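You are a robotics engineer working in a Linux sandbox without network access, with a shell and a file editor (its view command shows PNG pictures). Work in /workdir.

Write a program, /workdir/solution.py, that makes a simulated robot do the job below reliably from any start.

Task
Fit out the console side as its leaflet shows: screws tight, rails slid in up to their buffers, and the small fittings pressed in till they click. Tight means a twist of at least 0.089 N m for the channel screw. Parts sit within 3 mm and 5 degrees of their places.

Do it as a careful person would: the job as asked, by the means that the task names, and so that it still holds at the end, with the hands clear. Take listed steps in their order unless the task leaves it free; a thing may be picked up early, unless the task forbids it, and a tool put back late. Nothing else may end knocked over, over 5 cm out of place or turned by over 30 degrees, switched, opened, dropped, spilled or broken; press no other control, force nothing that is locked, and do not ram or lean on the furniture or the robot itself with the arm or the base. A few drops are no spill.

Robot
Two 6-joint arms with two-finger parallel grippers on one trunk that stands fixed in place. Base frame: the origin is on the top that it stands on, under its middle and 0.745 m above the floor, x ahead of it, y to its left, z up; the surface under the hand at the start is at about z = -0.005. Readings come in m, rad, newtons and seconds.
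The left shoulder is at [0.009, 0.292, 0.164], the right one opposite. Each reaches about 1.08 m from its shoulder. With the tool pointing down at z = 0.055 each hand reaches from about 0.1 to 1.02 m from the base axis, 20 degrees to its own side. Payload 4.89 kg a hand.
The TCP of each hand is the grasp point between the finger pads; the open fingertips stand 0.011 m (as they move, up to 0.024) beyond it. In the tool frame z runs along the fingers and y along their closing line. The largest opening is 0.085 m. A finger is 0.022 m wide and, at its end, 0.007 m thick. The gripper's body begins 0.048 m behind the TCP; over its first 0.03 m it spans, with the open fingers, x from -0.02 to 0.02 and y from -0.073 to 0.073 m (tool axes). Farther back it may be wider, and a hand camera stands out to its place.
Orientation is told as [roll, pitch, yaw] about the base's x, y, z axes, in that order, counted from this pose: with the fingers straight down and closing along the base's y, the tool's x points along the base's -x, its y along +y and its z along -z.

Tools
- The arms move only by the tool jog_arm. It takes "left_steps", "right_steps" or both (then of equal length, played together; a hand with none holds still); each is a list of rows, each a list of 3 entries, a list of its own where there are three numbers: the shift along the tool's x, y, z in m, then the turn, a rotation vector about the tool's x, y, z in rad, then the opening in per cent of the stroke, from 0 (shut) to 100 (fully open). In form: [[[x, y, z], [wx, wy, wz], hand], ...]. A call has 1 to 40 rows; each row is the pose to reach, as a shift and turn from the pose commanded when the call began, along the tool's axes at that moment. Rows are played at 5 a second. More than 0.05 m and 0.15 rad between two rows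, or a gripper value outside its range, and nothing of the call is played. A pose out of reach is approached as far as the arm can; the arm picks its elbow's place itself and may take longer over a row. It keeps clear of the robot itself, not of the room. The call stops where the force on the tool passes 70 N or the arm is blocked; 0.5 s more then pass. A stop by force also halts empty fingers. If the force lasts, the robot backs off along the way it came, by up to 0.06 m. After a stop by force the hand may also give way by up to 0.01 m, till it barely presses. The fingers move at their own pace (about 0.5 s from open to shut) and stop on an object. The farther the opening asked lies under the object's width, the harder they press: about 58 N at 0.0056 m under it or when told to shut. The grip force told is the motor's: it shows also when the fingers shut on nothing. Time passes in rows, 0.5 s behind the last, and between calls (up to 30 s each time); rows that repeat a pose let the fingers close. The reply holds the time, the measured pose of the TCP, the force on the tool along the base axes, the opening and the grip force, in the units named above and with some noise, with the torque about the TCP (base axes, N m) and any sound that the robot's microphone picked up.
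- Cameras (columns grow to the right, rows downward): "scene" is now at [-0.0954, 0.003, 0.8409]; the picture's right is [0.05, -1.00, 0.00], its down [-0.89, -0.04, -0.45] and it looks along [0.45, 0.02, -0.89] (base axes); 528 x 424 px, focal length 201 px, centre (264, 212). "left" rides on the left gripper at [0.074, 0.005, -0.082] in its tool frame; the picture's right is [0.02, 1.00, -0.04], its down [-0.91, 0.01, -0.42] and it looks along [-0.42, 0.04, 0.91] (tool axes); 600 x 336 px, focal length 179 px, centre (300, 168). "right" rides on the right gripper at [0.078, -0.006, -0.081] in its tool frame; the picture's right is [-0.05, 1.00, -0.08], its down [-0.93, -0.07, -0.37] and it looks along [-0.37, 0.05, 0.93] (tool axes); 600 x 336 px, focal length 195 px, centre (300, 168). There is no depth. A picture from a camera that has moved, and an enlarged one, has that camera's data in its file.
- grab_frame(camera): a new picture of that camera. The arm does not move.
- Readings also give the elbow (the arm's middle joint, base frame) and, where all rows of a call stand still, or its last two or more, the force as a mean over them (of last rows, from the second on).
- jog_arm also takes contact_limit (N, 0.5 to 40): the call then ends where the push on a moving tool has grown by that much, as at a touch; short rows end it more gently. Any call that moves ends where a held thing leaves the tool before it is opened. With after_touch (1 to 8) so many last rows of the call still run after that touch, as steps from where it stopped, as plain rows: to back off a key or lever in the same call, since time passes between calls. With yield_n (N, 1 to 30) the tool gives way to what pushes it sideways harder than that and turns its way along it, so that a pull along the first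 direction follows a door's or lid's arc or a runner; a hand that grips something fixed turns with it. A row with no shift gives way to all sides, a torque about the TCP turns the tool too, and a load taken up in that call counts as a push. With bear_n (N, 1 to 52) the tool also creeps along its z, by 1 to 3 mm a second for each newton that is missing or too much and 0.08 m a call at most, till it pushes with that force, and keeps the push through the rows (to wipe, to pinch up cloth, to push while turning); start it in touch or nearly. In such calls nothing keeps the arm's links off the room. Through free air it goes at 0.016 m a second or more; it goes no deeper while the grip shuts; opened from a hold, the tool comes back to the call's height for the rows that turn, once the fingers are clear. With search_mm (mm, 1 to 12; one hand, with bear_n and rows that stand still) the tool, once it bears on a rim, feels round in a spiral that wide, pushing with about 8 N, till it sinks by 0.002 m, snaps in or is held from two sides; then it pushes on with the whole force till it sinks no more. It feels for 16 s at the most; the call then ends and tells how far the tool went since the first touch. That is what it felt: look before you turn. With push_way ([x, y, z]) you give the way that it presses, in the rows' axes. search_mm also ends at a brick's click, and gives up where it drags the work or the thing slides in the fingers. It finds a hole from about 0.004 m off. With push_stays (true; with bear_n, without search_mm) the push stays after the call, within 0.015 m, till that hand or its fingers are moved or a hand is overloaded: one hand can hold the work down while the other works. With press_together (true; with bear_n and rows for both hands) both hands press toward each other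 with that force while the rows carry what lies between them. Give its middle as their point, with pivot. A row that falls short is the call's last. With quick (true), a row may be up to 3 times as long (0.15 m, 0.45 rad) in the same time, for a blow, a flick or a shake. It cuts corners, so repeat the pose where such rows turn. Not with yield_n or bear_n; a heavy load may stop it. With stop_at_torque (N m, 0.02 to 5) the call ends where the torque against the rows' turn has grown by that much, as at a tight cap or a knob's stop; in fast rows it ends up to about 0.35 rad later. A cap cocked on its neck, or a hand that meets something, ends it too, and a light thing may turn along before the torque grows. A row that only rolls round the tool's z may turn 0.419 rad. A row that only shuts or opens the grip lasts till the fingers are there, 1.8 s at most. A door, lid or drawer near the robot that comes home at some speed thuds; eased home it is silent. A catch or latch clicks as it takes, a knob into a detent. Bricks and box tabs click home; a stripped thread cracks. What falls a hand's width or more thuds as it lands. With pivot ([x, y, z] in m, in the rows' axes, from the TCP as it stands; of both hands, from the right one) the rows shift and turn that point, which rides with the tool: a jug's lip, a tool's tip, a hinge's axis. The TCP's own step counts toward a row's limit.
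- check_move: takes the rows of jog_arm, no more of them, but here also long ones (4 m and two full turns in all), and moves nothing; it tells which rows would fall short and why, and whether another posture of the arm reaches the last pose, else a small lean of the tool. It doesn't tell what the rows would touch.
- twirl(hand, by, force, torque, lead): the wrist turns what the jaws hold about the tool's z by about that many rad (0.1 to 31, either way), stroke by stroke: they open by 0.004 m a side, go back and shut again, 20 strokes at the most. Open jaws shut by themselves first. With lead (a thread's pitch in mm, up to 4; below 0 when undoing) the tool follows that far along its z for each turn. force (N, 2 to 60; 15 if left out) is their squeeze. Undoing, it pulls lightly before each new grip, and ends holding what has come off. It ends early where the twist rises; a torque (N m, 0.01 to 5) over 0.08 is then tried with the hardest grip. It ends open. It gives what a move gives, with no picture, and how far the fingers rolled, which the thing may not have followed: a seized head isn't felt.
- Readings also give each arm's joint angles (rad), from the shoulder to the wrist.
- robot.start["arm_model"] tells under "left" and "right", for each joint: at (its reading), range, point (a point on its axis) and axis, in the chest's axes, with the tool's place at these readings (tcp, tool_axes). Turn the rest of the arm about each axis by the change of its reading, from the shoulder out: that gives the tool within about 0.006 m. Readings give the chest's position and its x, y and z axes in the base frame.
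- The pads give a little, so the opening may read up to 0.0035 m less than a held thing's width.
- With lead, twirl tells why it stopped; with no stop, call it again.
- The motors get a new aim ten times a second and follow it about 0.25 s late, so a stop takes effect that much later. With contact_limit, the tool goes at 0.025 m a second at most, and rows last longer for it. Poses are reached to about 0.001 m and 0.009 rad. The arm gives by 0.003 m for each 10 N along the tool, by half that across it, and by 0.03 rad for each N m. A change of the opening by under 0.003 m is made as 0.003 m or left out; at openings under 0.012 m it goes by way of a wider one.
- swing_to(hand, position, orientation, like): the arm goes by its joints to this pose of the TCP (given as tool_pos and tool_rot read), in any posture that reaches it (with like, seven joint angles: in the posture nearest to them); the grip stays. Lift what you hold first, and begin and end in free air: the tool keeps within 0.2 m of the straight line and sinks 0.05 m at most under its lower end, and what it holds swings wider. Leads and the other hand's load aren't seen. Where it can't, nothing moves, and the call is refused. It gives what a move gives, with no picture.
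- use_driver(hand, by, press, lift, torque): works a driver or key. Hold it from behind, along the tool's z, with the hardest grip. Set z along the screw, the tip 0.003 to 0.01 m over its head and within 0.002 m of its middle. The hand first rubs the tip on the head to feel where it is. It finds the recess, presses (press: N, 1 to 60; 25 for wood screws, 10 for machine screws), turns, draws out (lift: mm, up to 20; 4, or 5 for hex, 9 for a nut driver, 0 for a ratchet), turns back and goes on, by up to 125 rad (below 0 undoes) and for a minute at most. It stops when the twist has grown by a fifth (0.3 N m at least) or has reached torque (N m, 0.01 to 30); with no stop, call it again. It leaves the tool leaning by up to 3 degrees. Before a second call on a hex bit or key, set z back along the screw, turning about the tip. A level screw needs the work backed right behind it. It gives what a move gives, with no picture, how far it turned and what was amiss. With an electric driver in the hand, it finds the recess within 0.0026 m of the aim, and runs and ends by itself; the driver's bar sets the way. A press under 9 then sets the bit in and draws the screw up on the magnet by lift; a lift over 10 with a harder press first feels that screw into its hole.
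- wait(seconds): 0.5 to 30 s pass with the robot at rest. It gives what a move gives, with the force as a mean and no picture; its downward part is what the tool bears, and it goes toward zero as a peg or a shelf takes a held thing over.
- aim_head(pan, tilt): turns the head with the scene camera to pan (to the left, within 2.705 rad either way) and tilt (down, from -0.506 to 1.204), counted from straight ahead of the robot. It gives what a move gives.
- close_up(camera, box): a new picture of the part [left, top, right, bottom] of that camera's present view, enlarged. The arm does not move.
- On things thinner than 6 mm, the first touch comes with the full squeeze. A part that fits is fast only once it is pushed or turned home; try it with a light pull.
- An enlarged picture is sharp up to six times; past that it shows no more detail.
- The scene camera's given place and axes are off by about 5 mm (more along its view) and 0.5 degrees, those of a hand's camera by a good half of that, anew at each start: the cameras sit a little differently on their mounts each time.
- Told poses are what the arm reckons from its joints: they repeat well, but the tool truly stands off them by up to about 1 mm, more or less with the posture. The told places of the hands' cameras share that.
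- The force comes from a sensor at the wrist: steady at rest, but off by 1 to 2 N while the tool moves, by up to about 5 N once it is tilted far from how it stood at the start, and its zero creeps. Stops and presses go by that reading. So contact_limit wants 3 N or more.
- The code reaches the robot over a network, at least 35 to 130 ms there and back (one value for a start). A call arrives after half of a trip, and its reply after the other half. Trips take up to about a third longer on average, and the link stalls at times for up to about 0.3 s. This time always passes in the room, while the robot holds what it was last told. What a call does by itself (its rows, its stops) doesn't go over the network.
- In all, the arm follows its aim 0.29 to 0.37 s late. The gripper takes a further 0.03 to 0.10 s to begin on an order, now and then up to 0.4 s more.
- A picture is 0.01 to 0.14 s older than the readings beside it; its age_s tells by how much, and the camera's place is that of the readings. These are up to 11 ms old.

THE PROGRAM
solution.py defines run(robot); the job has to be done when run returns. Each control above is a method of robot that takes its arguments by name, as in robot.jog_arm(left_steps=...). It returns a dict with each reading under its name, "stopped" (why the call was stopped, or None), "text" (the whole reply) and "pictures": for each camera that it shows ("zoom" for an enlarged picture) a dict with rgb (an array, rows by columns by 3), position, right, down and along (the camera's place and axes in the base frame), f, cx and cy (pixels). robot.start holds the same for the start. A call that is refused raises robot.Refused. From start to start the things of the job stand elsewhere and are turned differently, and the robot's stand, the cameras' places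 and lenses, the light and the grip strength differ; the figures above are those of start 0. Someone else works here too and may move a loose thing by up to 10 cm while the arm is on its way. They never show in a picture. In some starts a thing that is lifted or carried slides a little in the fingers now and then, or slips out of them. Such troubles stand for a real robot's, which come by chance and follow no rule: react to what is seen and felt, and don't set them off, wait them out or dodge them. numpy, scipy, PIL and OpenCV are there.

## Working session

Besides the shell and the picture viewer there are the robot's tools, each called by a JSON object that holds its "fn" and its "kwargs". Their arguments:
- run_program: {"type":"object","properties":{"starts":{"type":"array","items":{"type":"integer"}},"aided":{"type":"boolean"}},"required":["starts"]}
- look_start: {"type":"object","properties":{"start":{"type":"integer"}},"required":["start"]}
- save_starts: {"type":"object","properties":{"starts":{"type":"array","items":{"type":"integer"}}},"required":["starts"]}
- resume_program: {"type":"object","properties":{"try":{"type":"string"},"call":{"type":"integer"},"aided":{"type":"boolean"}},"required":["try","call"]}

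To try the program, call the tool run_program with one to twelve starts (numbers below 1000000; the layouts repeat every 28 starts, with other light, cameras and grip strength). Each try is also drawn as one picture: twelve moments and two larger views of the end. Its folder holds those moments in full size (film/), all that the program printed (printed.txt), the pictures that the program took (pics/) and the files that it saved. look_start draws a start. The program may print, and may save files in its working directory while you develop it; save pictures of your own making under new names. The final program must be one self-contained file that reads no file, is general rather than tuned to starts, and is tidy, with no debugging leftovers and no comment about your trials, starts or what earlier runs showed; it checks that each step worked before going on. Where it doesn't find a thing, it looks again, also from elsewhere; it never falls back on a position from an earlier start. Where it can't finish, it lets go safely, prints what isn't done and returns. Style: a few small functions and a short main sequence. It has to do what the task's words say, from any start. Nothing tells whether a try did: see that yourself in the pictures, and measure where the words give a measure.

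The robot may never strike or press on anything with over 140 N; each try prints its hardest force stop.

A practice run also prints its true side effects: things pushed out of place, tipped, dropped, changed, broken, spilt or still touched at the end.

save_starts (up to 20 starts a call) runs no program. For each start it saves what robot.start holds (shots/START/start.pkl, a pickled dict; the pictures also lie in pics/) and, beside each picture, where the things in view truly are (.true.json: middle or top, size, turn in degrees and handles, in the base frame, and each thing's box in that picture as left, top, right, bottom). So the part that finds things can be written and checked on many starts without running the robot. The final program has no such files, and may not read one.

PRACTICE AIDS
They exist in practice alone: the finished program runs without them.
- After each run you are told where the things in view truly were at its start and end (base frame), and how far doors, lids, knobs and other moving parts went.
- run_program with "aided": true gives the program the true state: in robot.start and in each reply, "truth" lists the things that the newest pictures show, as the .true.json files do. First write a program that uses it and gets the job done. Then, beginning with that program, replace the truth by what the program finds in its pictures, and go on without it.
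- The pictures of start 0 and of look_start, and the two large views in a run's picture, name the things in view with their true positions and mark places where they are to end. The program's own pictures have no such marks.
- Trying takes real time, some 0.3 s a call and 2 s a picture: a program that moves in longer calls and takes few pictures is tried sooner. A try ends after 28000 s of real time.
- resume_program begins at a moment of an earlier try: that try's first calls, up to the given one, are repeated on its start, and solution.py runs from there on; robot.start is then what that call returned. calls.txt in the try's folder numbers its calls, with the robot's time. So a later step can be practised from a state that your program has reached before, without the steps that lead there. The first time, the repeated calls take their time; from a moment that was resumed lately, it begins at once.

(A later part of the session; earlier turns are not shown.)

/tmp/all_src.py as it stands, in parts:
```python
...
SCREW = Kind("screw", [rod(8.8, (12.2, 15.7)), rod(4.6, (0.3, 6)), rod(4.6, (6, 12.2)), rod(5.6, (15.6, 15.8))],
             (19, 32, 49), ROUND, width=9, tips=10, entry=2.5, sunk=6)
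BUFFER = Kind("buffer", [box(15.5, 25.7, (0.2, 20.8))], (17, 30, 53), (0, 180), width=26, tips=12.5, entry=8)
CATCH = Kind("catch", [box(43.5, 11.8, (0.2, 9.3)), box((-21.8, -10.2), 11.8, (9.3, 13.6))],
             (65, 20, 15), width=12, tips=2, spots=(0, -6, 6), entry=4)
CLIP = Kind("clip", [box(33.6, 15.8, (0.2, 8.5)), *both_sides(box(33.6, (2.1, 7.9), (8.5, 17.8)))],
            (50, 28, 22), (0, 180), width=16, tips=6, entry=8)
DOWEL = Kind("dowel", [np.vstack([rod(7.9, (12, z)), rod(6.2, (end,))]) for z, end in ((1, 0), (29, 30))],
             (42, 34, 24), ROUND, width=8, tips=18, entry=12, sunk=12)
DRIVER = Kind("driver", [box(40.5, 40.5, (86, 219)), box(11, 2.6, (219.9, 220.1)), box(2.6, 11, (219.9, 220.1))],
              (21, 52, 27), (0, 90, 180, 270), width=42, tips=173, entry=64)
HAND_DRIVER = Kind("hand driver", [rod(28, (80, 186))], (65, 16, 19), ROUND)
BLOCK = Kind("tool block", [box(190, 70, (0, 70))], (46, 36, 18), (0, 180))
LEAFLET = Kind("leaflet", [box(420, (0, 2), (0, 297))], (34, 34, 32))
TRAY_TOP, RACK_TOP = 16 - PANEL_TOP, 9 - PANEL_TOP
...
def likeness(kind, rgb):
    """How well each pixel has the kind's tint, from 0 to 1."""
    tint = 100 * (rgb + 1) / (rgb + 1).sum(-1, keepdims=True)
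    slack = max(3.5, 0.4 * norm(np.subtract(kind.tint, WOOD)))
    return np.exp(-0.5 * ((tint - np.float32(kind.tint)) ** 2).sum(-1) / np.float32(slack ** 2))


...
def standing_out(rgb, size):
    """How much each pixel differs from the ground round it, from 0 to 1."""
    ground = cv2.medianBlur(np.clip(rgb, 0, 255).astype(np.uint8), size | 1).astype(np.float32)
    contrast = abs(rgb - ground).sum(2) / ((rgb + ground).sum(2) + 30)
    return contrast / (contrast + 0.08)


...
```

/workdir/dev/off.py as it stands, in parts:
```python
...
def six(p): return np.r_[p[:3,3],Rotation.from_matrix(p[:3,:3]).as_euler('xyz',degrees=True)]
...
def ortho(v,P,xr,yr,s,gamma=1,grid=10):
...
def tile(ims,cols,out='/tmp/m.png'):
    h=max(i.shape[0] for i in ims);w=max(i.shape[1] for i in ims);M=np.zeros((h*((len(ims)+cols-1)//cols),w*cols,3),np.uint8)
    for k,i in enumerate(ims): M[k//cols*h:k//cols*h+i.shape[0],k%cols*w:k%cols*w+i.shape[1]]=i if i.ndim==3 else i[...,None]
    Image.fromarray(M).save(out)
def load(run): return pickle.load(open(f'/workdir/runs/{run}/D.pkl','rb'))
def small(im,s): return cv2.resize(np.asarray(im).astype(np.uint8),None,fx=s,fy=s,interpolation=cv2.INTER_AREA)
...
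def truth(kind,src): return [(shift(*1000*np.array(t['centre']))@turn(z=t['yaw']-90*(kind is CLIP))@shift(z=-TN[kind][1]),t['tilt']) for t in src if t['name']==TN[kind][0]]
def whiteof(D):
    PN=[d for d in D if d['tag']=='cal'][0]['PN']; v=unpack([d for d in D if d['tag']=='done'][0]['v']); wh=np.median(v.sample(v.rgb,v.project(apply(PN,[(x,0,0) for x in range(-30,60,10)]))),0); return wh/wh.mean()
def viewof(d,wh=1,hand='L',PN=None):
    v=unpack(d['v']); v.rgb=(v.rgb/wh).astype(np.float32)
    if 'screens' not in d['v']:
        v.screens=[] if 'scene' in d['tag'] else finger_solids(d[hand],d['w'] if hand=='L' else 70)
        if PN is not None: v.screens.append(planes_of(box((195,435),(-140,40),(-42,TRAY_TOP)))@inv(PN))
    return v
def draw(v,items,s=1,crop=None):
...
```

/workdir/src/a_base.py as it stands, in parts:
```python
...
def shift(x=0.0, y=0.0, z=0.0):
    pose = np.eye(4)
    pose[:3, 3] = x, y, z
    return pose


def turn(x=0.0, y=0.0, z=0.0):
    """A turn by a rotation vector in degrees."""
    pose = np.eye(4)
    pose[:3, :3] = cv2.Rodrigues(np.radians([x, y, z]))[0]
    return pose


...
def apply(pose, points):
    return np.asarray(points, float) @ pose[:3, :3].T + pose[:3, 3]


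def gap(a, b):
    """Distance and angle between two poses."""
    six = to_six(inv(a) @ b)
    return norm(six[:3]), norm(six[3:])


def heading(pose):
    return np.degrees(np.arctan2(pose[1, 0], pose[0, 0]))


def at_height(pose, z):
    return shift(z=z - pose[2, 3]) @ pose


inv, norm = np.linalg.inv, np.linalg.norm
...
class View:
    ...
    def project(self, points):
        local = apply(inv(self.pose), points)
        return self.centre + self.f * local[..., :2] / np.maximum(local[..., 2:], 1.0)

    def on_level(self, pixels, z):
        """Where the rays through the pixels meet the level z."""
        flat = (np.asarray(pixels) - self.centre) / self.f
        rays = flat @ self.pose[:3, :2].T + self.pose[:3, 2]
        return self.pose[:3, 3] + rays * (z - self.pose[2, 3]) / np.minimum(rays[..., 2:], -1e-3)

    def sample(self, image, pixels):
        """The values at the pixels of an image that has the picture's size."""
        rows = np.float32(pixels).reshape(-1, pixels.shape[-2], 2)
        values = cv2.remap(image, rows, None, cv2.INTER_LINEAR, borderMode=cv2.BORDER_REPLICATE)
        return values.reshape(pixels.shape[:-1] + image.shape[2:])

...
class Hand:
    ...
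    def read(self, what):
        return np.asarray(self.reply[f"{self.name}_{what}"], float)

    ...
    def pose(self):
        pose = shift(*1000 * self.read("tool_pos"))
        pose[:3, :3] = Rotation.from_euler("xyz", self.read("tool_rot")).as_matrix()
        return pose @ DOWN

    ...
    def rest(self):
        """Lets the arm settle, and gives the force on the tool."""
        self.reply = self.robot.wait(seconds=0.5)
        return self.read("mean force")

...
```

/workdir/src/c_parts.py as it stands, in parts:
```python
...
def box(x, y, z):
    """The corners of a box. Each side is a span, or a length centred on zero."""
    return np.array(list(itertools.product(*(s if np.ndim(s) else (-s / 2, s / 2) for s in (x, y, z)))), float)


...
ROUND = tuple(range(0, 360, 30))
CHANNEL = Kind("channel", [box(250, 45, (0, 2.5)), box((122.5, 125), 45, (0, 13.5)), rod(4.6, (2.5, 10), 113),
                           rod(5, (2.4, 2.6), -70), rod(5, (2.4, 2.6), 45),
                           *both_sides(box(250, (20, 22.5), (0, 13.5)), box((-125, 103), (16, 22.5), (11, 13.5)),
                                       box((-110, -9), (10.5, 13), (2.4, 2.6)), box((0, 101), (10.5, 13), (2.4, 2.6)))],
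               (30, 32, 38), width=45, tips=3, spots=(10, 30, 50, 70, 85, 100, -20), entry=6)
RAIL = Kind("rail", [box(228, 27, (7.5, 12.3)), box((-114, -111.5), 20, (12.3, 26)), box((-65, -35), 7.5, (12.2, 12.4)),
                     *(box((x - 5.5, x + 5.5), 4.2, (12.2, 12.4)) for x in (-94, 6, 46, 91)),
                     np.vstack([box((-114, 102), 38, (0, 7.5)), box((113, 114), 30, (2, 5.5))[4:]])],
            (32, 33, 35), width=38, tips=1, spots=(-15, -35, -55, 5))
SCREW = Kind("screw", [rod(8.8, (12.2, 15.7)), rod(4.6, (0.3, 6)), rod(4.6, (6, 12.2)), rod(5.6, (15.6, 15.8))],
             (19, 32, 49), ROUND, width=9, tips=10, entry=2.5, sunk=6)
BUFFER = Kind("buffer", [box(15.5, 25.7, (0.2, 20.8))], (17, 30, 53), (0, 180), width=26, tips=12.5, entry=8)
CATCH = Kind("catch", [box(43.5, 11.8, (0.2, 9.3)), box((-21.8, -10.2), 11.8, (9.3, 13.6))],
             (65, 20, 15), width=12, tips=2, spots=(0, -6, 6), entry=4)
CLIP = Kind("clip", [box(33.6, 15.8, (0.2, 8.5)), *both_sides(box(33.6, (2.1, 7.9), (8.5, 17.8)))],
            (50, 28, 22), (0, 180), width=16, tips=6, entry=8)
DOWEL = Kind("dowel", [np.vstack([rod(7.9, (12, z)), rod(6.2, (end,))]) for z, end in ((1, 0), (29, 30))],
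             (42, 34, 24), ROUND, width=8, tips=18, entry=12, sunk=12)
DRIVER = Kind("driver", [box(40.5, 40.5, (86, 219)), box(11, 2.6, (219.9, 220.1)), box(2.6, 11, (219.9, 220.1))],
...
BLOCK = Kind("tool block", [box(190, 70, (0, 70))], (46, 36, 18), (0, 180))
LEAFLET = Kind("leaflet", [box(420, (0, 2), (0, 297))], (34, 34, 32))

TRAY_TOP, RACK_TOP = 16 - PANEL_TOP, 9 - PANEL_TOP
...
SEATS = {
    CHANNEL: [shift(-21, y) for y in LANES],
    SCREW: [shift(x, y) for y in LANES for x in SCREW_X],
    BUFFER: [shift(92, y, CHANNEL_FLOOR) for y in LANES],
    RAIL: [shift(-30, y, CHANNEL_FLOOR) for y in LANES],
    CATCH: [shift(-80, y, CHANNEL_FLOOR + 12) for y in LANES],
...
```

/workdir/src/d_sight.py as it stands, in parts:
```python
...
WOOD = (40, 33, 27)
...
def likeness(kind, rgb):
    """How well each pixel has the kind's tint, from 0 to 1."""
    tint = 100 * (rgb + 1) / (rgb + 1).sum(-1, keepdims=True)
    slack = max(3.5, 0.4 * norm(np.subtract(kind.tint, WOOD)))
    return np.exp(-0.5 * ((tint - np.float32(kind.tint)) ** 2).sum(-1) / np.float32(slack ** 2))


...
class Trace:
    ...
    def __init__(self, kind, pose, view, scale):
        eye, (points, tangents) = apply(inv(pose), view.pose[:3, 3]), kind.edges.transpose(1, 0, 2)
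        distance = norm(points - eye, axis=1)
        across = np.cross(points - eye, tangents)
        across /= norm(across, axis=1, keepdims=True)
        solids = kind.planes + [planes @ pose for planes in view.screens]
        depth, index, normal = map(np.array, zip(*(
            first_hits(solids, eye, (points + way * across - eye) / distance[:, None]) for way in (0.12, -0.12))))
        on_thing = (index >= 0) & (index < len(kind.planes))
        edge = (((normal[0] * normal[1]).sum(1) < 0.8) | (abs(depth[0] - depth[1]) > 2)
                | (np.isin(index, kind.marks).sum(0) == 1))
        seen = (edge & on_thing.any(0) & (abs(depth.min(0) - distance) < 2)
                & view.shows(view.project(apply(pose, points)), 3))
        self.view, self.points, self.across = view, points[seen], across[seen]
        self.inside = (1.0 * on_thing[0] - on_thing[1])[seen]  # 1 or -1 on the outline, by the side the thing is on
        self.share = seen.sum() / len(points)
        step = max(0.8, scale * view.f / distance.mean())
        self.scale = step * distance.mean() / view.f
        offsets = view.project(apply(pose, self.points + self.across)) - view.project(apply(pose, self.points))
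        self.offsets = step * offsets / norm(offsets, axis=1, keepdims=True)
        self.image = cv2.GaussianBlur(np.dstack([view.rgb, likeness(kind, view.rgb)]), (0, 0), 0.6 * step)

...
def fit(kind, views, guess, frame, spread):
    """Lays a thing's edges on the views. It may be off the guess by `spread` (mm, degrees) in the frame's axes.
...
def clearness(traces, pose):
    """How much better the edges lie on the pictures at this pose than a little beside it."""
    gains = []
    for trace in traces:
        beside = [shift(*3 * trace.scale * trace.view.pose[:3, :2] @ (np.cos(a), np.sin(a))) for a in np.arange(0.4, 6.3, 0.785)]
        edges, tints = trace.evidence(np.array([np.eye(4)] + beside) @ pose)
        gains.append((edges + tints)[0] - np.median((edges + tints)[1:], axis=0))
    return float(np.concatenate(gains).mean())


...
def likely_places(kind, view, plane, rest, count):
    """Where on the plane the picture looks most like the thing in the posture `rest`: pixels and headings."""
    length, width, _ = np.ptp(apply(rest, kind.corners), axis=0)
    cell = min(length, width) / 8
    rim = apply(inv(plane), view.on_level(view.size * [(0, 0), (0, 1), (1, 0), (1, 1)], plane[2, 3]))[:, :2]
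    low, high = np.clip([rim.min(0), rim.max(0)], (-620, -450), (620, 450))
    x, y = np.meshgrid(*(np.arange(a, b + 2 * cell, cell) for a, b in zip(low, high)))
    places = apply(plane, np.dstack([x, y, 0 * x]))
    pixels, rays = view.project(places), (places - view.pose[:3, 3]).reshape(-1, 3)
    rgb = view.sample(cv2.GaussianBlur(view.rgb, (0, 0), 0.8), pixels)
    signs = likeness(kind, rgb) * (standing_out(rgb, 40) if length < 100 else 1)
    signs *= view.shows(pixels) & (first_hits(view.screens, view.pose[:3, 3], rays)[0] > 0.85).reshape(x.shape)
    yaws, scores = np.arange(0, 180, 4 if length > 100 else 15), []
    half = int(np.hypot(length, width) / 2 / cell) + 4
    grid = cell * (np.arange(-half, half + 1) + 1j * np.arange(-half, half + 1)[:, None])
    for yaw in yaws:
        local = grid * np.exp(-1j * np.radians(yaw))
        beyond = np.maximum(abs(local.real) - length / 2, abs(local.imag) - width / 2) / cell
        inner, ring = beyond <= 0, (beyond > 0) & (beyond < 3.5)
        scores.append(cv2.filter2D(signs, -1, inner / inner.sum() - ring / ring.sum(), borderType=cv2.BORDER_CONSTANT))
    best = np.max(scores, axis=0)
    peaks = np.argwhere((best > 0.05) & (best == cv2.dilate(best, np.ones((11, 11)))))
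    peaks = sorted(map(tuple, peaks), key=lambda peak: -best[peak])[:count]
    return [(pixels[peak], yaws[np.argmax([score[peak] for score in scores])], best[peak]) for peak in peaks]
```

```bash
cd /workdir && cat dev/off.py; echo ------; cat /tmp/w.py; cat build.sh mont.py; nproc; ls runs | tail -8; ls runs/024_start1 shots/0 shots/0/pics
```

```text
import glob,json,pickle,sys,time
_src=''.join(open(f).read() for f in sorted(glob.glob('/workdir/src/*.py')))
open('/tmp/all_src.py','w').write(_src)
exec(compile(_src,'/tmp/all_src.py','exec'))
from PIL import Image
np.set_printoptions(precision=2,suppress=True,linewidth=200)
def six(p): return np.r_[p[:3,3],Rotation.from_matrix(p[:3,:3]).as_euler('xyz',degrees=True)]
def loadpic(f,corr=np.eye(4)):
    p=json.load(open(f[:-4]+'.json'));p['rgb']=np.array(Image.open(f).convert('RGB'));return View(p,corr)
def unpack(d):
    v=View.__new__(View);v.__dict__.update(d);v.rgb=v.rgb.astype(np.float32);return v
def ortho(v,P,xr,yr,s,gamma=1,grid=10):
    xs=np.arange(xr[0],xr[1],1/s);ys=np.arange(yr[1],yr[0],-1/s)
    X,Y=np.meshgrid(xs,ys);px=v.project(apply(P,np.dstack([X,Y,0*X]))).astype(np.float32)
    im=cv2.remap(v.rgb,px,None,cv2.INTER_CUBIC);im=(255*(np.clip(im,0,255)/255)**gamma).astype(np.uint8)
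    if grid:
        for x in range(int(np.ceil(xr[0]/grid))*grid,int(xr[1]),grid):
            c=int(round((x-xr[0])*s));im[::4,min(c,im.shape[1]-1)]=(0,255,0);cv2.putText(im,str(x),(c+1,10),0,.33,(255,255,0))
        for y in range(int(np.ceil(yr[0]/grid))*grid,int(yr[1]),grid):
            r=min(int(round((yr[1]-y)*s)),im.shape[0]-1);im[r,::4]=(0,255,0);cv2.putText(im,str(y),(1,r-1),0,.33,(255,255,0))
    return im
def tile(ims,cols,out='/tmp/m.png'):
    h=max(i.shape[0] for i in ims);w=max(i.shape[1] for i in ims);M=np.zeros((h*((len(ims)+cols-1)//cols),w*cols,3),np.uint8)
    for k,i in enumerate(ims): M[k//cols*h:k//cols*h+i.shape[0],k%cols*w:k%cols*w+i.shape[1]]=i if i.ndim==3 else i[...,None]
    Image.fromarray(M).save(out)
def load(run): return pickle.load(open(f'/workdir/runs/{run}/D.pkl','rb'))
def small(im,s): return cv2.resize(np.asarray(im).astype(np.uint8),None,fx=s,fy=s,interpolation=cv2.INTER_AREA)
K={k.name:k for k in (CHANNEL,RAIL,SCREW,BUFFER,CATCH,CLIP,DOWEL,DRIVER)}
TN={CHANNEL:('runner channel',3.75),RAIL:('runner rail',13),SCREW:('channel screw',8),BUFFER:('runner buffer',10.5),CATCH:('release catch',5),CLIP:('panel clip',5),DOWEL:('fluted dowel',15),DRIVER:('electric cross screwdriver',153)}
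def truth(kind,src): return [(shift(*1000*np.array(t['centre']))@turn(z=t['yaw']-90*(kind is CLIP))@shift(z=-TN[kind][1]),t['tilt']) for t in src if t['name']==TN[kind][0]]
def whiteof(D):
    PN=[d for d in D if d['tag']=='cal'][0]['PN']; v=unpack([d for d in D if d['tag']=='done'][0]['v']); wh=np.median(v.sample(v.rgb,v.project(apply(PN,[(x,0,0) for x in range(-30,60,10)]))),0); return wh/wh.mean()
def viewof(d,wh=1,hand='L',PN=None):
    v=unpack(d['v']); v.rgb=(v.rgb/wh).astype(np.float32)
    if 'screens' not in d['v']:
        v.screens=[] if 'scene' in d['tag'] else finger_solids(d[hand],d['w'] if hand=='L' else 70)
        if PN is not None: v.screens.append(planes_of(box((195,435),(-140,40),(-42,TRAY_TOP)))@inv(PN))
    return v
def draw(v,items,s=1,crop=None):
    im=np.clip(v.rgb,0,255).astype(np.uint8); im=cv2.resize(im,None,fx=s,fy=s,interpolation=cv2.INTER_CUBIC if s>1 else cv2.INTER_AREA)
    for kind,P,*txt in items:
        t=Trace(kind,P,v,.3)
        px=(v.project(apply(P,t.points))+.5)*s
        for p,i in zip(px,t.inside): im[int(p[1]),int(p[0])]=(0,255,0) if i else (255,255,0)
        if txt and len(px): cv2.putText(im,txt[0],tuple(px.mean(0).astype(int)+(8,0)),0,.4,(0,255,255))
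    if crop and len(px):
        c=np.clip(px.mean(0).astype(int),(crop[0]//2,crop[1]//2),(im.shape[1]-crop[0]//2,im.shape[0]-crop[1]//2)); im=im[c[1]-crop[1]//2:c[1]+crop[1]//2,c[0]-crop[0]//2:c[0]+crop[0]//2]
    return im
------
exec(open('/workdir/dev/off.py').read())
ims=[]
for r in ('024_start1','024_start12','024_start4'):
    D=load(r); wh=whiteof(D); PN=[d for d in D if d['tag']=='cal'][0]['PN']
    for tag,kinds,lev in(('overz_rack',(CHANNEL,RAIL),RACK_TOP),('overz_tray',(SCREW,BUFFER,CATCH,CLIP,DOWEL),TRAY_TOP)):
        d=[d for d in D if d['tag']==tag][0]; v=viewof(d,wh,PN=PN); items=[]; T=sum([x.get('T',[]) for x in D[:14]],[])
        for k in kinds:
            t=time.time(); rest=shift(z=-k.sunk); zm=(k.bounds[1][2]-k.sunk)*.6; out=[]; n=len(SEATS[k])
            for px,yaw,s in likely_places(k,v,PN@shift(z=lev+zm),rest,2*n+2):
                c=v.on_level(px,PN[2,3]+lev+zm)-(0,0,zm); res=[]
                for a in ((0,180) if len(k.turns)==1 else (0,)):
                    F=shift(*c)@turn(z=heading(PN)+yaw+a); L_=np.ptp(k.bounds,axis=0)
                    res.append(fit(k,[v],F@rest,F,(3+L_[0]/15,3+L_[1]/15,0,0,0,0 if k.turns==ROUND else 3 if L_[0]>100 else 12)))
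                res.sort(key=lambda x:-x[1]); Q,q=res[0]
                e=min([gap(Q,p) for p,_ in truth(k,T)],default=(99,99))
                out.append('%.2f>%.2f%s%s'%(s,q,'/%.2f'%res[1][1] if len(res)>1 else '','(%.1f%s)'%(e[0],'F' if len(res)>1 and e[1]>5 else '') if e[0]<15 else ''))
                if q>.1: items.append((k,Q))
            print(r[4:],k.name,' '.join(out),'%.1fs'%(time.time()-t))
#!/bin/bash
# build.sh [dev main]
cd /workdir; cat src/*.py > solution.py
if [ -n "$1" ]; then cat dev/common.py "$@" >> solution.py; fi
python3 -m py_compile solution.py
import sys
from PIL import Image
out=sys.argv[1]; cols=int(sys.argv[2]); sc=float(sys.argv[3]); fs=sys.argv[4:]
ims=[Image.open(f).convert('RGB') for f in fs]
ims=[i.resize((int(i.width*sc),int(i.height*sc)),Image.LANCZOS) for i in ims]
w=max(i.width for i in ims);h=max(i.height for i in ims)
rows=(len(ims)+cols-1)//cols
M=Image.new('RGB',(w*cols,h*rows))
for k,i in enumerate(ims): M.paste(i,((k%cols)*w,(k//cols)*h))
M.save(out)
2
022_start1
022_start12
023_start1
023_start12
023_start4
024_start1
024_start12
024_start4
runs/024_start1:
D.pkl
calls.txt
film
film.png
pics
printed.txt
solution.py

shots/0:
pics
start.pkl

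shots/0/pics:
000_left.json
000_left.png
000_left.true.json
000_right.json
000_right.png
000_right.true.json
000_scene.json
000_scene.png
000_scene.true.json
```

View /workdir/start0/pics/000_scene.png

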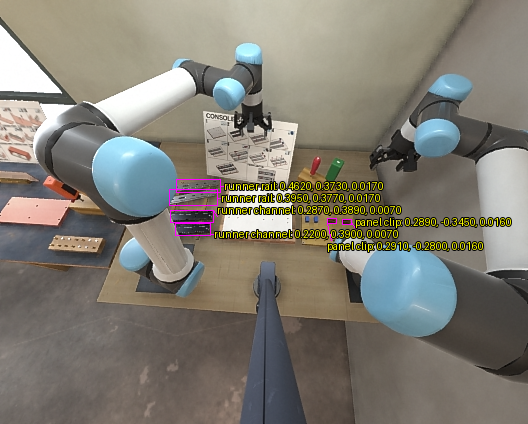

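```bash
cd /workdir && cat > /tmp/a.py <<'E'
exec(open('/workdir/dev/off.py').read())
D=load('024_start4'); print([ (i,d['tag']) for i,d in enumerate(D)][:16], len(D))
g=lambda t:[d for d in D if d['tag']==t][0]['v']['rgb']
for t in ('overz_tray','overz_rack','overz_drv','scene_leaf','scene_tray','scene_drv','over_tray'): print(t,g(t).shape)
tile([g('overz_tray'),g('overz_rack'),g('overz_drv'),small(g('scene_leaf'),.79),small(g('scene_drv'),.79),small(g('scene'),.79)],2)
E
python3 /tmp/a.py
```

```text
[(0, 'calR'), (1, 'over_drv'), (2, 'overz_drv'), (3, 'cal'), (4, 'scene'), (5, 'scene_leaf'), (6, 'scene_drv'), (7, 'scene_tray'), (8, 'scene_rack'), (9, 'over_rack'), (10, 'overz_rack'), (11, 'over_tray'), (12, 'overz_tray'), (13, 'pre'), (14, 'held'), (15, 'done')] 33
overz_tray (336, 600, 3)
overz_rack (336, 600, 3)
overz_drv (336, 600, 3)
scene_leaf (424, 528, 3)
scene_tray (424, 528, 3)
scene_drv (424, 528, 3)
over_tray (336, 600, 3)
```

View /tmp/m.png

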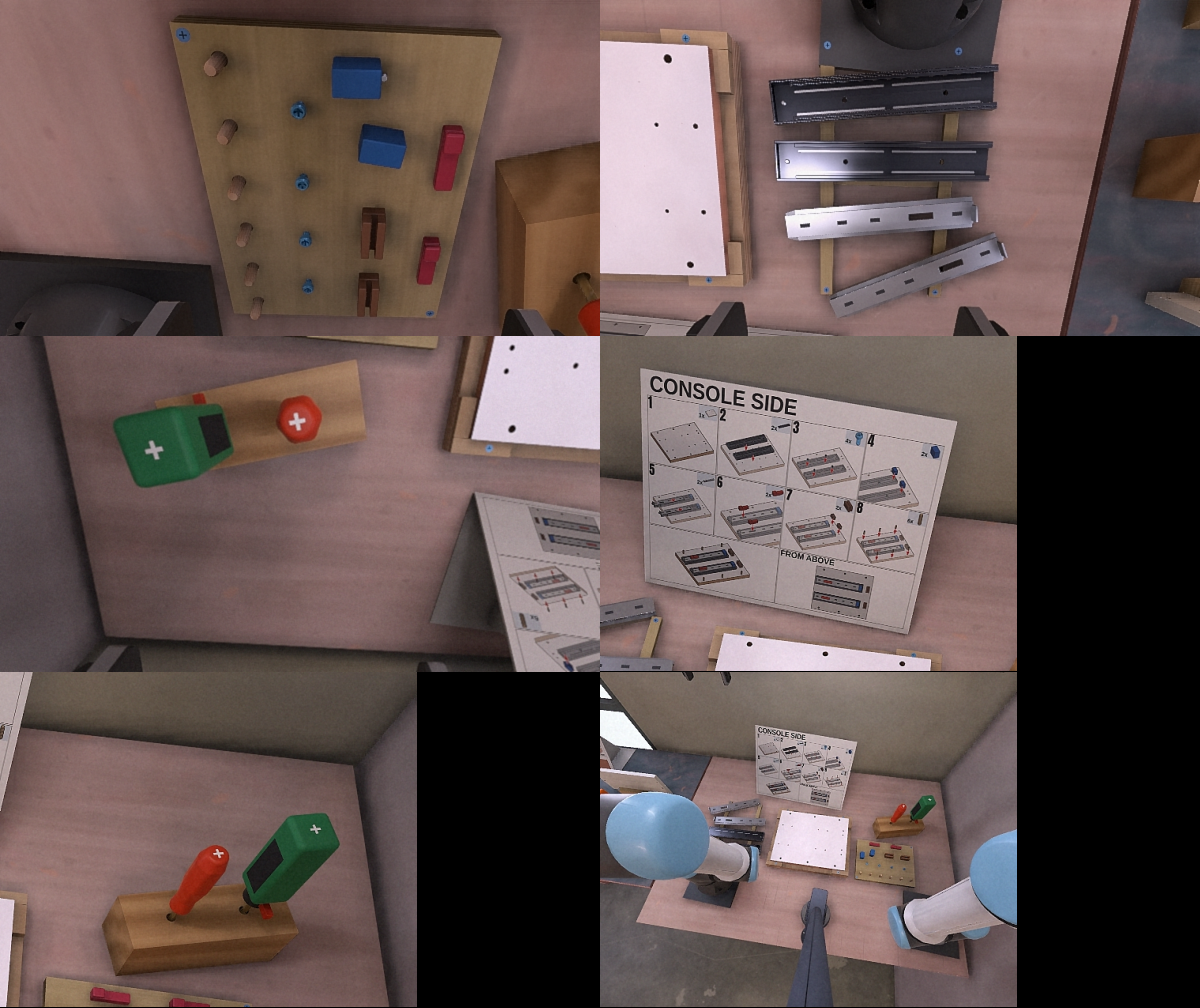

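```bash
cd /workdir && cat > /tmp/a.py <<'E'
exec(open('/workdir/dev/off.py').read())
ims=[]
for r in ('024_start1','024_start12','024_start4'):
    D=load(r); wh=whiteof(D); PN=[d for d in D if d['tag']=='cal'][0]['PN']
    d=[d for d in D if d['tag']=='overz_tray'][0]; v=viewof(d,wh,PN=PN)
    o=ortho(v,PN@shift(z=TRAY_TOP+11),(180,450),(-150,50),1,grid=0).astype(np.float32); o=cv2.GaussianBlur(o,(0,0),.6)
    s=standing_out(o,40); l=likeness(DOWEL,o)
    up=lambda im: cv2.resize(np.clip(im,0,255).astype(np.uint8),None,fx=1.4,fy=1.4)
    ims+=[up(o),up(255*s),up(255*l)]
    print(r,wh)
    for k in (SCREW,BUFFER,CATCH,CLIP,DOWEL):
        c=np.array([v.sample(cv2.GaussianBlur(v.rgb,(0,0),1.5),v.project(apply(p,[[0,2.5*(k is not DOWEL)+2*(k is CLIP),k.bounds[1][2]-4]])))[0] for p,_ in truth(k,d['T'])])
        if len(c): print(' ',k.name,(100*c/c.sum(1,keepdims=True)).mean(0),c.mean(1).round())
    c=v.sample(cv2.GaussianBlur(v.rgb,(0,0),3),v.project(apply(PN,[(u,-95,TRAY_TOP) for u in (235,275,315)]))); print('  tray',(100*c/c.sum(1,keepdims=True)).mean(0),c.mean(1).round())
tile(ims,3)
E
python3 /tmp/a.py
```

```text
024_start1 [1.05 1.   0.95]
  screw [23.28 32.26 44.46] [76. 73. 78. 82.]
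  buffer [15.43 32.14 52.43] [95. 93.]
  catch [67.   21.27 11.73] [81. 75.]
  clip [46.46 30.68 22.86] [62. 56.]
  dowel [42.12 33.18 24.71] [109. 105.  99.]
  tray [40.63 32.01 27.36] [104. 110. 110.]
024_start12 [1.07 0.99 0.94]
  screw [23.03 32.76 44.2 ] [79. 87. 81. 94.]
  buffer [17.96 27.65 54.38] [93. 88.]
  catch [64.94 21.48 13.57] [77. 76.]
  clip [45.42 32.54 22.04] [57. 62.]
  dowel [41.21 34.96 23.83] [ 98. 101.]
  tray [40.21 37.07 22.72] [92. 95. 98.]
024_start4 [1.04 0.99 0.96]
  screw [21.91 33.26 44.83] [56. 61. 66. 63.]
  buffer [15.03 30.18 54.79] [64. 68.]
  catch [59.05 16.62 24.33] [64. 57.]
  clip [47.13 29.68 23.19] [58. 54.]
  dowel [41.72 31.59 26.68] [97. 85.]
  tray [40.82 33.82 25.36] [85. 89. 88.]
```

View /tmp/m.png

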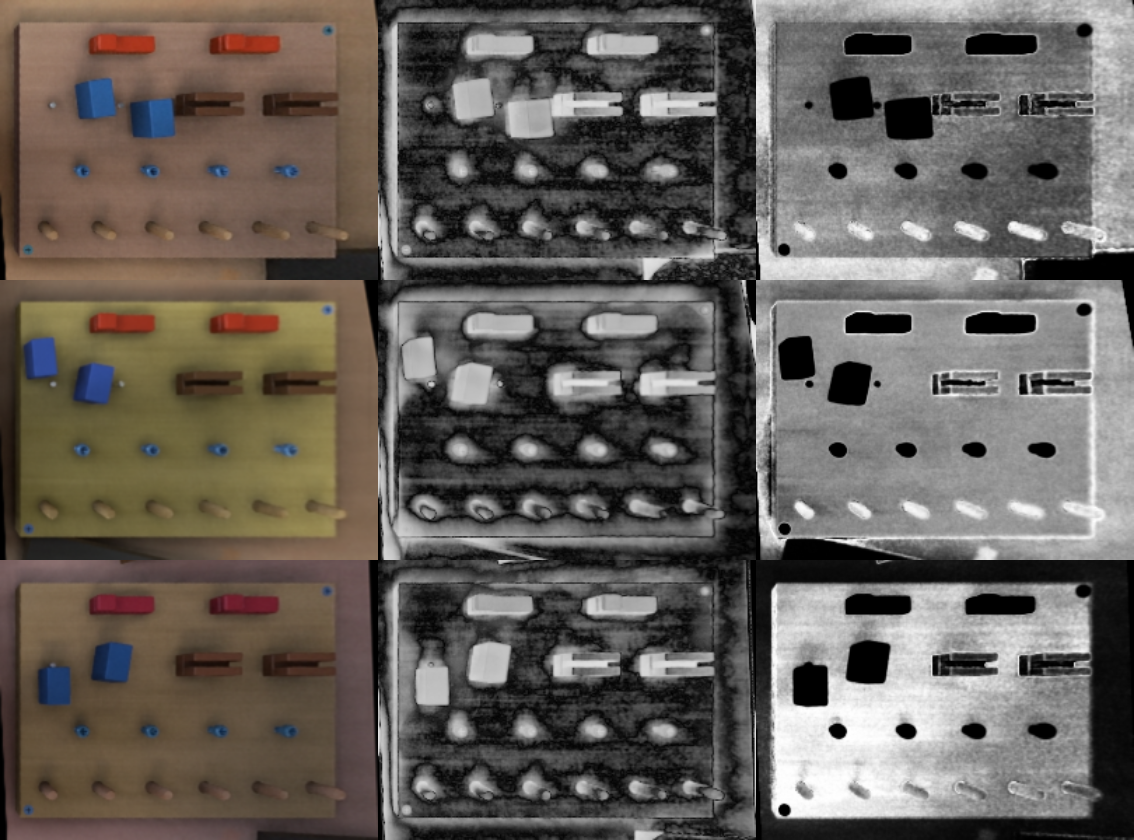

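```bash
cd /workdir && python3 - <<'E'
import re
s=open('src/d_sight.py').read()
s=s.replace('''    slack = max(3.5, 0.4 * norm(np.subtract(kind.tint, WOOD)))
    return np.exp(-0.5 * ((tint - np.float32(kind.tint)) ** 2).sum(-1) / np.float32(slack ** 2))''','''    slack = max(6.0, 0.55 * norm(np.subtract(kind.tint, WOOD)))
    return 1 / (1 + (((tint - np.float32(kind.tint)) ** 2).sum(-1) / np.float32(slack ** 2)) ** 3)''')
s=s.replace('''        self.image = cv2.GaussianBlur(np.dstack([view.rgb, likeness(kind, view.rgb)]), (0, 0), 0.6 * step)''','''        vivid = 2 * view.rgb - view.rgb.mean(2, keepdims=True)
        tinted = likeness(kind, cv2.GaussianBlur(view.rgb, (0, 0), 0.8))
        self.image = cv2.GaussianBlur(np.dstack([vivid, tinted]), (0, 0), 0.6 * step)''')
s=s.replace('''        gains.append((edges + tints)[0] - np.median((edges + tints)[1:], axis=0))
    return float(np.concatenate(gains).mean())''','''        inner = trace.view.project(apply(pose, 0.7 * trace.points + 0.3 * trace.points.mean(0)))
        tinted = min(1.0, 1.5 * trace.view.sample(trace.image, inner)[:, 3].mean())
        gains.append(tinted * ((edges + tints)[0] - np.median((edges + tints)[1:], axis=0)))
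    return float(np.concatenate(gains).mean())''')
s=s.replace('''    return [(pixels[peak], yaws[np.argmax([score[peak] for score in scores])], best[peak]) for peak in peaks]''','''    return [(pixels[peak], heading(plane) + yaws[np.argmax([score[peak] for score in scores])]) for peak in peaks]


def find(kind, view, ground, rest, count):
    """The poses, with their clearness, at which the thing might lie on the ground in the posture `rest`."""
    corners = apply(rest, kind.corners)
    size, middle = np.ptp(corners, axis=0), (corners.min(0) + corners.max(0)) / 2
    upright = kind.turns == ROUND and abs(rest[2, 2]) > 0.9
    turns = [a for a in (0, 90, 180, 270) if (a % 180 == 0 or max(size[:2]) < 2 * min(size[:2]))
             and (a == 0 or a not in kind.turns or abs(rest[2, 2]) < 0.9)]
    found = []
    for pixel, yaw in likely_places(kind, view, ground @ shift(z=middle[2]), rest, count):
        place = view.on_level(pixel, ground[2, 3] + middle[2])
        ray = place - view.pose[:3, 3]
        slack = 3 + size[:2] / 15 + 0.4 * size[2] * norm(ray[:2]) / -ray[2]
        spread = (*slack, 0, 0, 0, 0 if upright else 4 if size[0] > 100 else 20)
        frames = [at_height(shift(*place), ground[2, 3]) @ turn(z=yaw + a) for a in turns]
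        found.append(max((fit(kind, [view], frame @ shift(*-middle[:2]) @ rest, frame, spread) for frame in frames),
                         key=lambda result: result[1]))
    return sorted(found, key=lambda result: -result[1])''')
open('src/d_sight.py','w').write(s)
s=open('src/c_parts.py').read()
s=s.replace('(50, 28, 22)','(48, 30, 22)').replace('(65, 20, 15)','(64, 19, 17)').replace('(19, 32, 49)','(20, 32, 48)').replace('(42, 34, 24)','(42, 33, 25)')
s=s.replace('[box(420, (0, 2), (0, 297))]','[apply(turn(x=-28), box(420, (0, 2), (0, 297)))]')
open('src/c_parts.py','w').write(s)
E
cat > /tmp/w.py <<'E'
exec(open('/workdir/dev/off.py').read())
for r in sys.argv[1:] or ('024_start1','024_start12','024_start4'):
    D=load(r); wh=whiteof(D); PN=[d for d in D if d['tag']=='cal'][0]['PN']
    for tag,kinds,lev in(('overz_rack',(CHANNEL,RAIL),RACK_TOP),('overz_tray',(SCREW,BUFFER,CATCH,CLIP,DOWEL),TRAY_TOP)):
        d=[d for d in D if d['tag']==tag][0]; v=viewof(d,wh,PN=PN); T=sum([x.get('T',[]) for x in D[:14]],[])
        for k in kinds:
            t=time.time(); out=[]; n=len(SEATS[k]); tr=[p for p,_ in truth(k,T)]
            if k is DOWEL: tr=[PN@shift(u,-115,-38) for u in range(215,420,40)]
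            for Q,q in find(k,v,PN@shift(z=lev),shift(z=-k.sunk),30 if k is DOWEL else 2*n+2):
                e=min([gap(Q,p) for p in tr],default=(99,99))
                if q>.05 or e[0]<5: out.append('%.2f%s'%(q,'(%.1f%s)'%(e[0],'F' if k.turns!=ROUND and min(abs(e[1]-a) for a in k.turns)>5 else '') if e[0]<15 else ''))
            print(r[4:],k.name,' '.join(out),'%.1fs'%(time.time()-t))
E
python3 /tmp/w.py
```

```text
start1 channel 0.28(0.8) 0.26(0.8) 0.14 0.11 0.09 0.07 2.5s
start1 rail 0.46(0.7) 0.41(0.7) 0.10 0.07 0.06 0.06 1.8s
start1 screw 0.37(1.0) 0.32(0.9) 0.28(0.9) 0.26(0.9) 0.13 0.13 0.12 0.11 0.11 1.2s
start1 buffer 0.64(0.7) 0.62(1.2) 0.62(1.3) 0.62(1.4) 1.6s
start1 catch 0.36(1.0) 0.34(0.9) 0.06 0.8s
start1 clip 0.62(1.0) 0.56(0.9) 0.19 0.16 0.6s
start1 dowel 0.36 0.35 0.33 0.32 0.23(0.5) 0.21 0.21 0.20(0.2) 0.19 0.19(0.5) 0.19(0.1) 0.15 0.15 0.14 0.10 0.09 0.09 0.09 0.09 0.09 0.08 0.07 0.07 0.07 0.06 0.06 2.9s
start12 channel 0.21(0.9) 0.20(1.0) 0.14 0.07 0.05 2.6s
start12 rail 0.35(0.2) 0.35(0.8) 0.13 0.10 0.06 0.06 1.9s
start12 screw 0.31(0.8) 0.28(1.3) 0.24(1.1) 0.24(1.0) 0.14 0.14 0.10 0.08 0.08 0.06 1.2s
start12 buffer 0.46(0.9) 0.39(0.8) 0.39(0.8) 1.6s
start12 catch 0.26(0.4) 0.25(0.6) 0.9s
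start12 clip 0.44(0.7) 0.33(1.1) 0.06 0.6s
start12 dowel 0.37 0.37 0.29 0.29 0.27 0.24 0.22(0.5) 0.21(0.8) 0.21(1.0) 0.18 0.18(1.1) 0.17 0.15(0.9) 0.15(0.9) 0.14(0.7) 0.13 0.11 0.09 0.09 0.06 0.06 2.7s
start4 channel 0.26(0.4) 0.24(0.2) 0.13 0.07 2.6s
start4 rail 0.36(0.4) 0.32(1.9) 0.06 1.9s
start4 screw 0.36(0.3) 0.32(0.5) 0.30(0.5) 0.25(0.3) 0.15 0.12 0.10 0.09 0.07 0.07 1.1s
start4 buffer 0.61(0.6) 0.44(0.6) 1.6s
start4 catch 0.25(0.6) 0.24(0.3) 0.14 0.08 0.06 1.2s
start4 clip 0.51(0.4) 0.51(1.0) 0.17 0.14 0.14 0.09 0.6s
start4 dowel 0.56 0.47 0.34 0.32 0.26 0.25(0.4) 0.24(0.7) 0.22(0.7) 0.21(0.7) 0.21 0.21 0.20(0.8) 0.20(0.6) 0.20(0.8) 0.19 0.19 0.17 0.15 0.13 0.09 0.09 0.09 0.09 0.08 0.08 0.07 0.06 0.06 2.7s
```

```bash
cd /workdir && cat > /tmp/a.py <<'E'
exec(open('/workdir/dev/off.py').read())
ims=[]
for r in ('024_start1','024_start12','024_start4'):
    D=load(r); wh=whiteof(D); PN=[d for d in D if d['tag']=='cal'][0]['PN']
    d=[d for d in D if d['tag']=='overz_tray'][0]; v=viewof(d,wh,PN=PN); k=DOWEL
    ims.append(draw(v,[(k,Q,'%.2f'%q) for Q,q in find(k,v,PN@shift(z=TRAY_TOP),shift(z=-k.sunk),30) if q>.12])[:,130:540])
tile(ims,3)
E
python3 /tmp/a.py
```

```text
(no output)
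```

View /tmp/m.png

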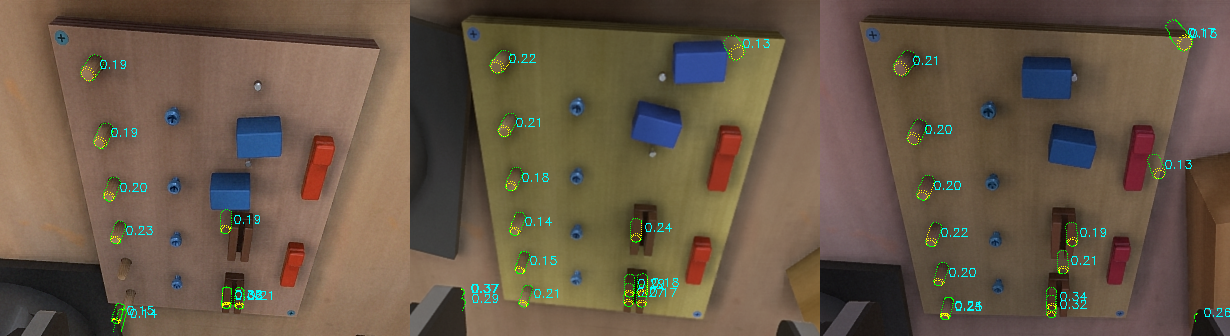

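```bash
cd /workdir && cat > /tmp/a.py <<'E'
exec(open('/workdir/dev/off.py').read())
ims=[]
for r in ('024_start1','024_start12','024_start4'):
    D=load(r); c=[d for d in D if d['tag']=='cal'][0]; PN,P0=c['PN'],c['P0']; T=sum([x.get('T',[]) for x in D[:14]],[])
    sv=viewof([d for d in D if d['tag']=='scene'][0]); wh=np.median(sv.sample(sv.rgb,sv.project(apply(P0,[(x,0,0) for x in range(-60,60,10)]))),0); wh/=wh.mean()
    for tag,kinds in(('scene_leaf',[(LEAFLET,'side leaflet')]),('scene_drv',[(DRIVER,'electric'),(HAND_DRIVER,'cross screwdriver'),(BLOCK,'block')])):
        d=[d for d in D if d['tag']==tag][0]; v=viewof(d,wh); v.pose=PN@inv(P0)@v.pose; items=[]
        for k,n in kinds:
            t=time.time(); F=find(k,v,PN@shift(z=-42+6*('driver' in k.name)),np.eye(4),3)
            tr=[x for x in T if n in x['name'] and ('electric' in x['name'])==(k is DRIVER) and abs(x['centre'][1])<.6][:1]
            print(r[4:],k.name,[round(q,2) for _,q in F],F and six(F[0][0])[[0,1,5]],[(x['centre'],x['yaw']) for x in tr],'%.1fs'%(time.time()-t))
            if F:
                items.append((k,F[0][0])); cc=v.sample(cv2.GaussianBlur(v.rgb,(0,0),3),v.project(apply(F[0][0],[k.middle*1.2])))[0]; print('   tint',100*cc/cc.sum())
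        ims.append(small(draw(v,items),.75))
tile(ims[::2]+ims[1::2],3)
E
python3 /tmp/a.py
```

```text
start1 leaflet [0.45, 0.45, 0.24] [492.22 235.05 -85.96] [([0.582, 0.241, 0.123], -87.0)] 0.9s
   tint [35.02 33.96 31.02]
start1 driver [0.24, 0.24] [ 506.91 -266.36  -34.21] [([0.509, -0.27, 0.149], -129.0)] 0.3s
   tint [22.34 52.72 24.94]
start1 hand driver [0.21, 0.2, 0.19] [ 558.54 -203.16  -16.17] [([0.562, -0.205, 0.091], -129.0)] 0.3s
   tint [64.92 15.36 19.72]
start1 tool block [0.33, 0.04, 0.0] [ 536.34 -236.36   51.33] [([0.537, -0.237, 0.025], -129.0)] 0.4s
   tint [44.3  34.68 21.02]
start12 leaflet [0.42, 0.41, 0.15] [407.5   64.06 -74.41] [([0.489, 0.087, 0.124], -74.0)] 0.9s
   tint [34.79 33.59 31.62]
start12 driver [0.27, 0.27] [ 472.1  -399.3   -24.61] [([0.475, -0.402, 0.15], -109.0)] 0.3s
   tint [23.59 48.29 28.12]
start12 hand driver [0.2, 0.2, 0.2] [ 500.07 -320.97  -32.16] [([0.503, -0.322, 0.092], -109.0)] 0.3s
   tint [60.35 20.22 19.43]
start12 tool block [0.4, 0.04, 0.01] [ 488.5  -360.16   70.79] [([0.49, -0.361, 0.026], -109.0)] 0.4s
   tint [42.67 35.24 22.09]
start4 leaflet [0.39, 0.25, 0.06] [502.81 177.79 -92.11] [([0.584, 0.176, 0.124], -92.0)] 0.8s
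   tint [34.24 33.79 31.97]
start4 driver [0.19, 0.19] [ 439.45 -322.78  -56.75] [([0.441, -0.323, 0.15], -72.0)] 0.2s
   tint [19.7  50.91 29.39]
start4 hand driver [0.21, 0.2, 0.19] [ 231.67 -157.3   -41.74] [([0.416, -0.243, 0.092], -72.0)] 0.3s
   tint [41.4  33.22 25.37]
start4 tool block [0.34] [ 429.29 -281.08  -71.62] [([0.429, -0.282, 0.026], -72.0)] 0.1s
   tint [46.92 33.47 19.6 ]
```

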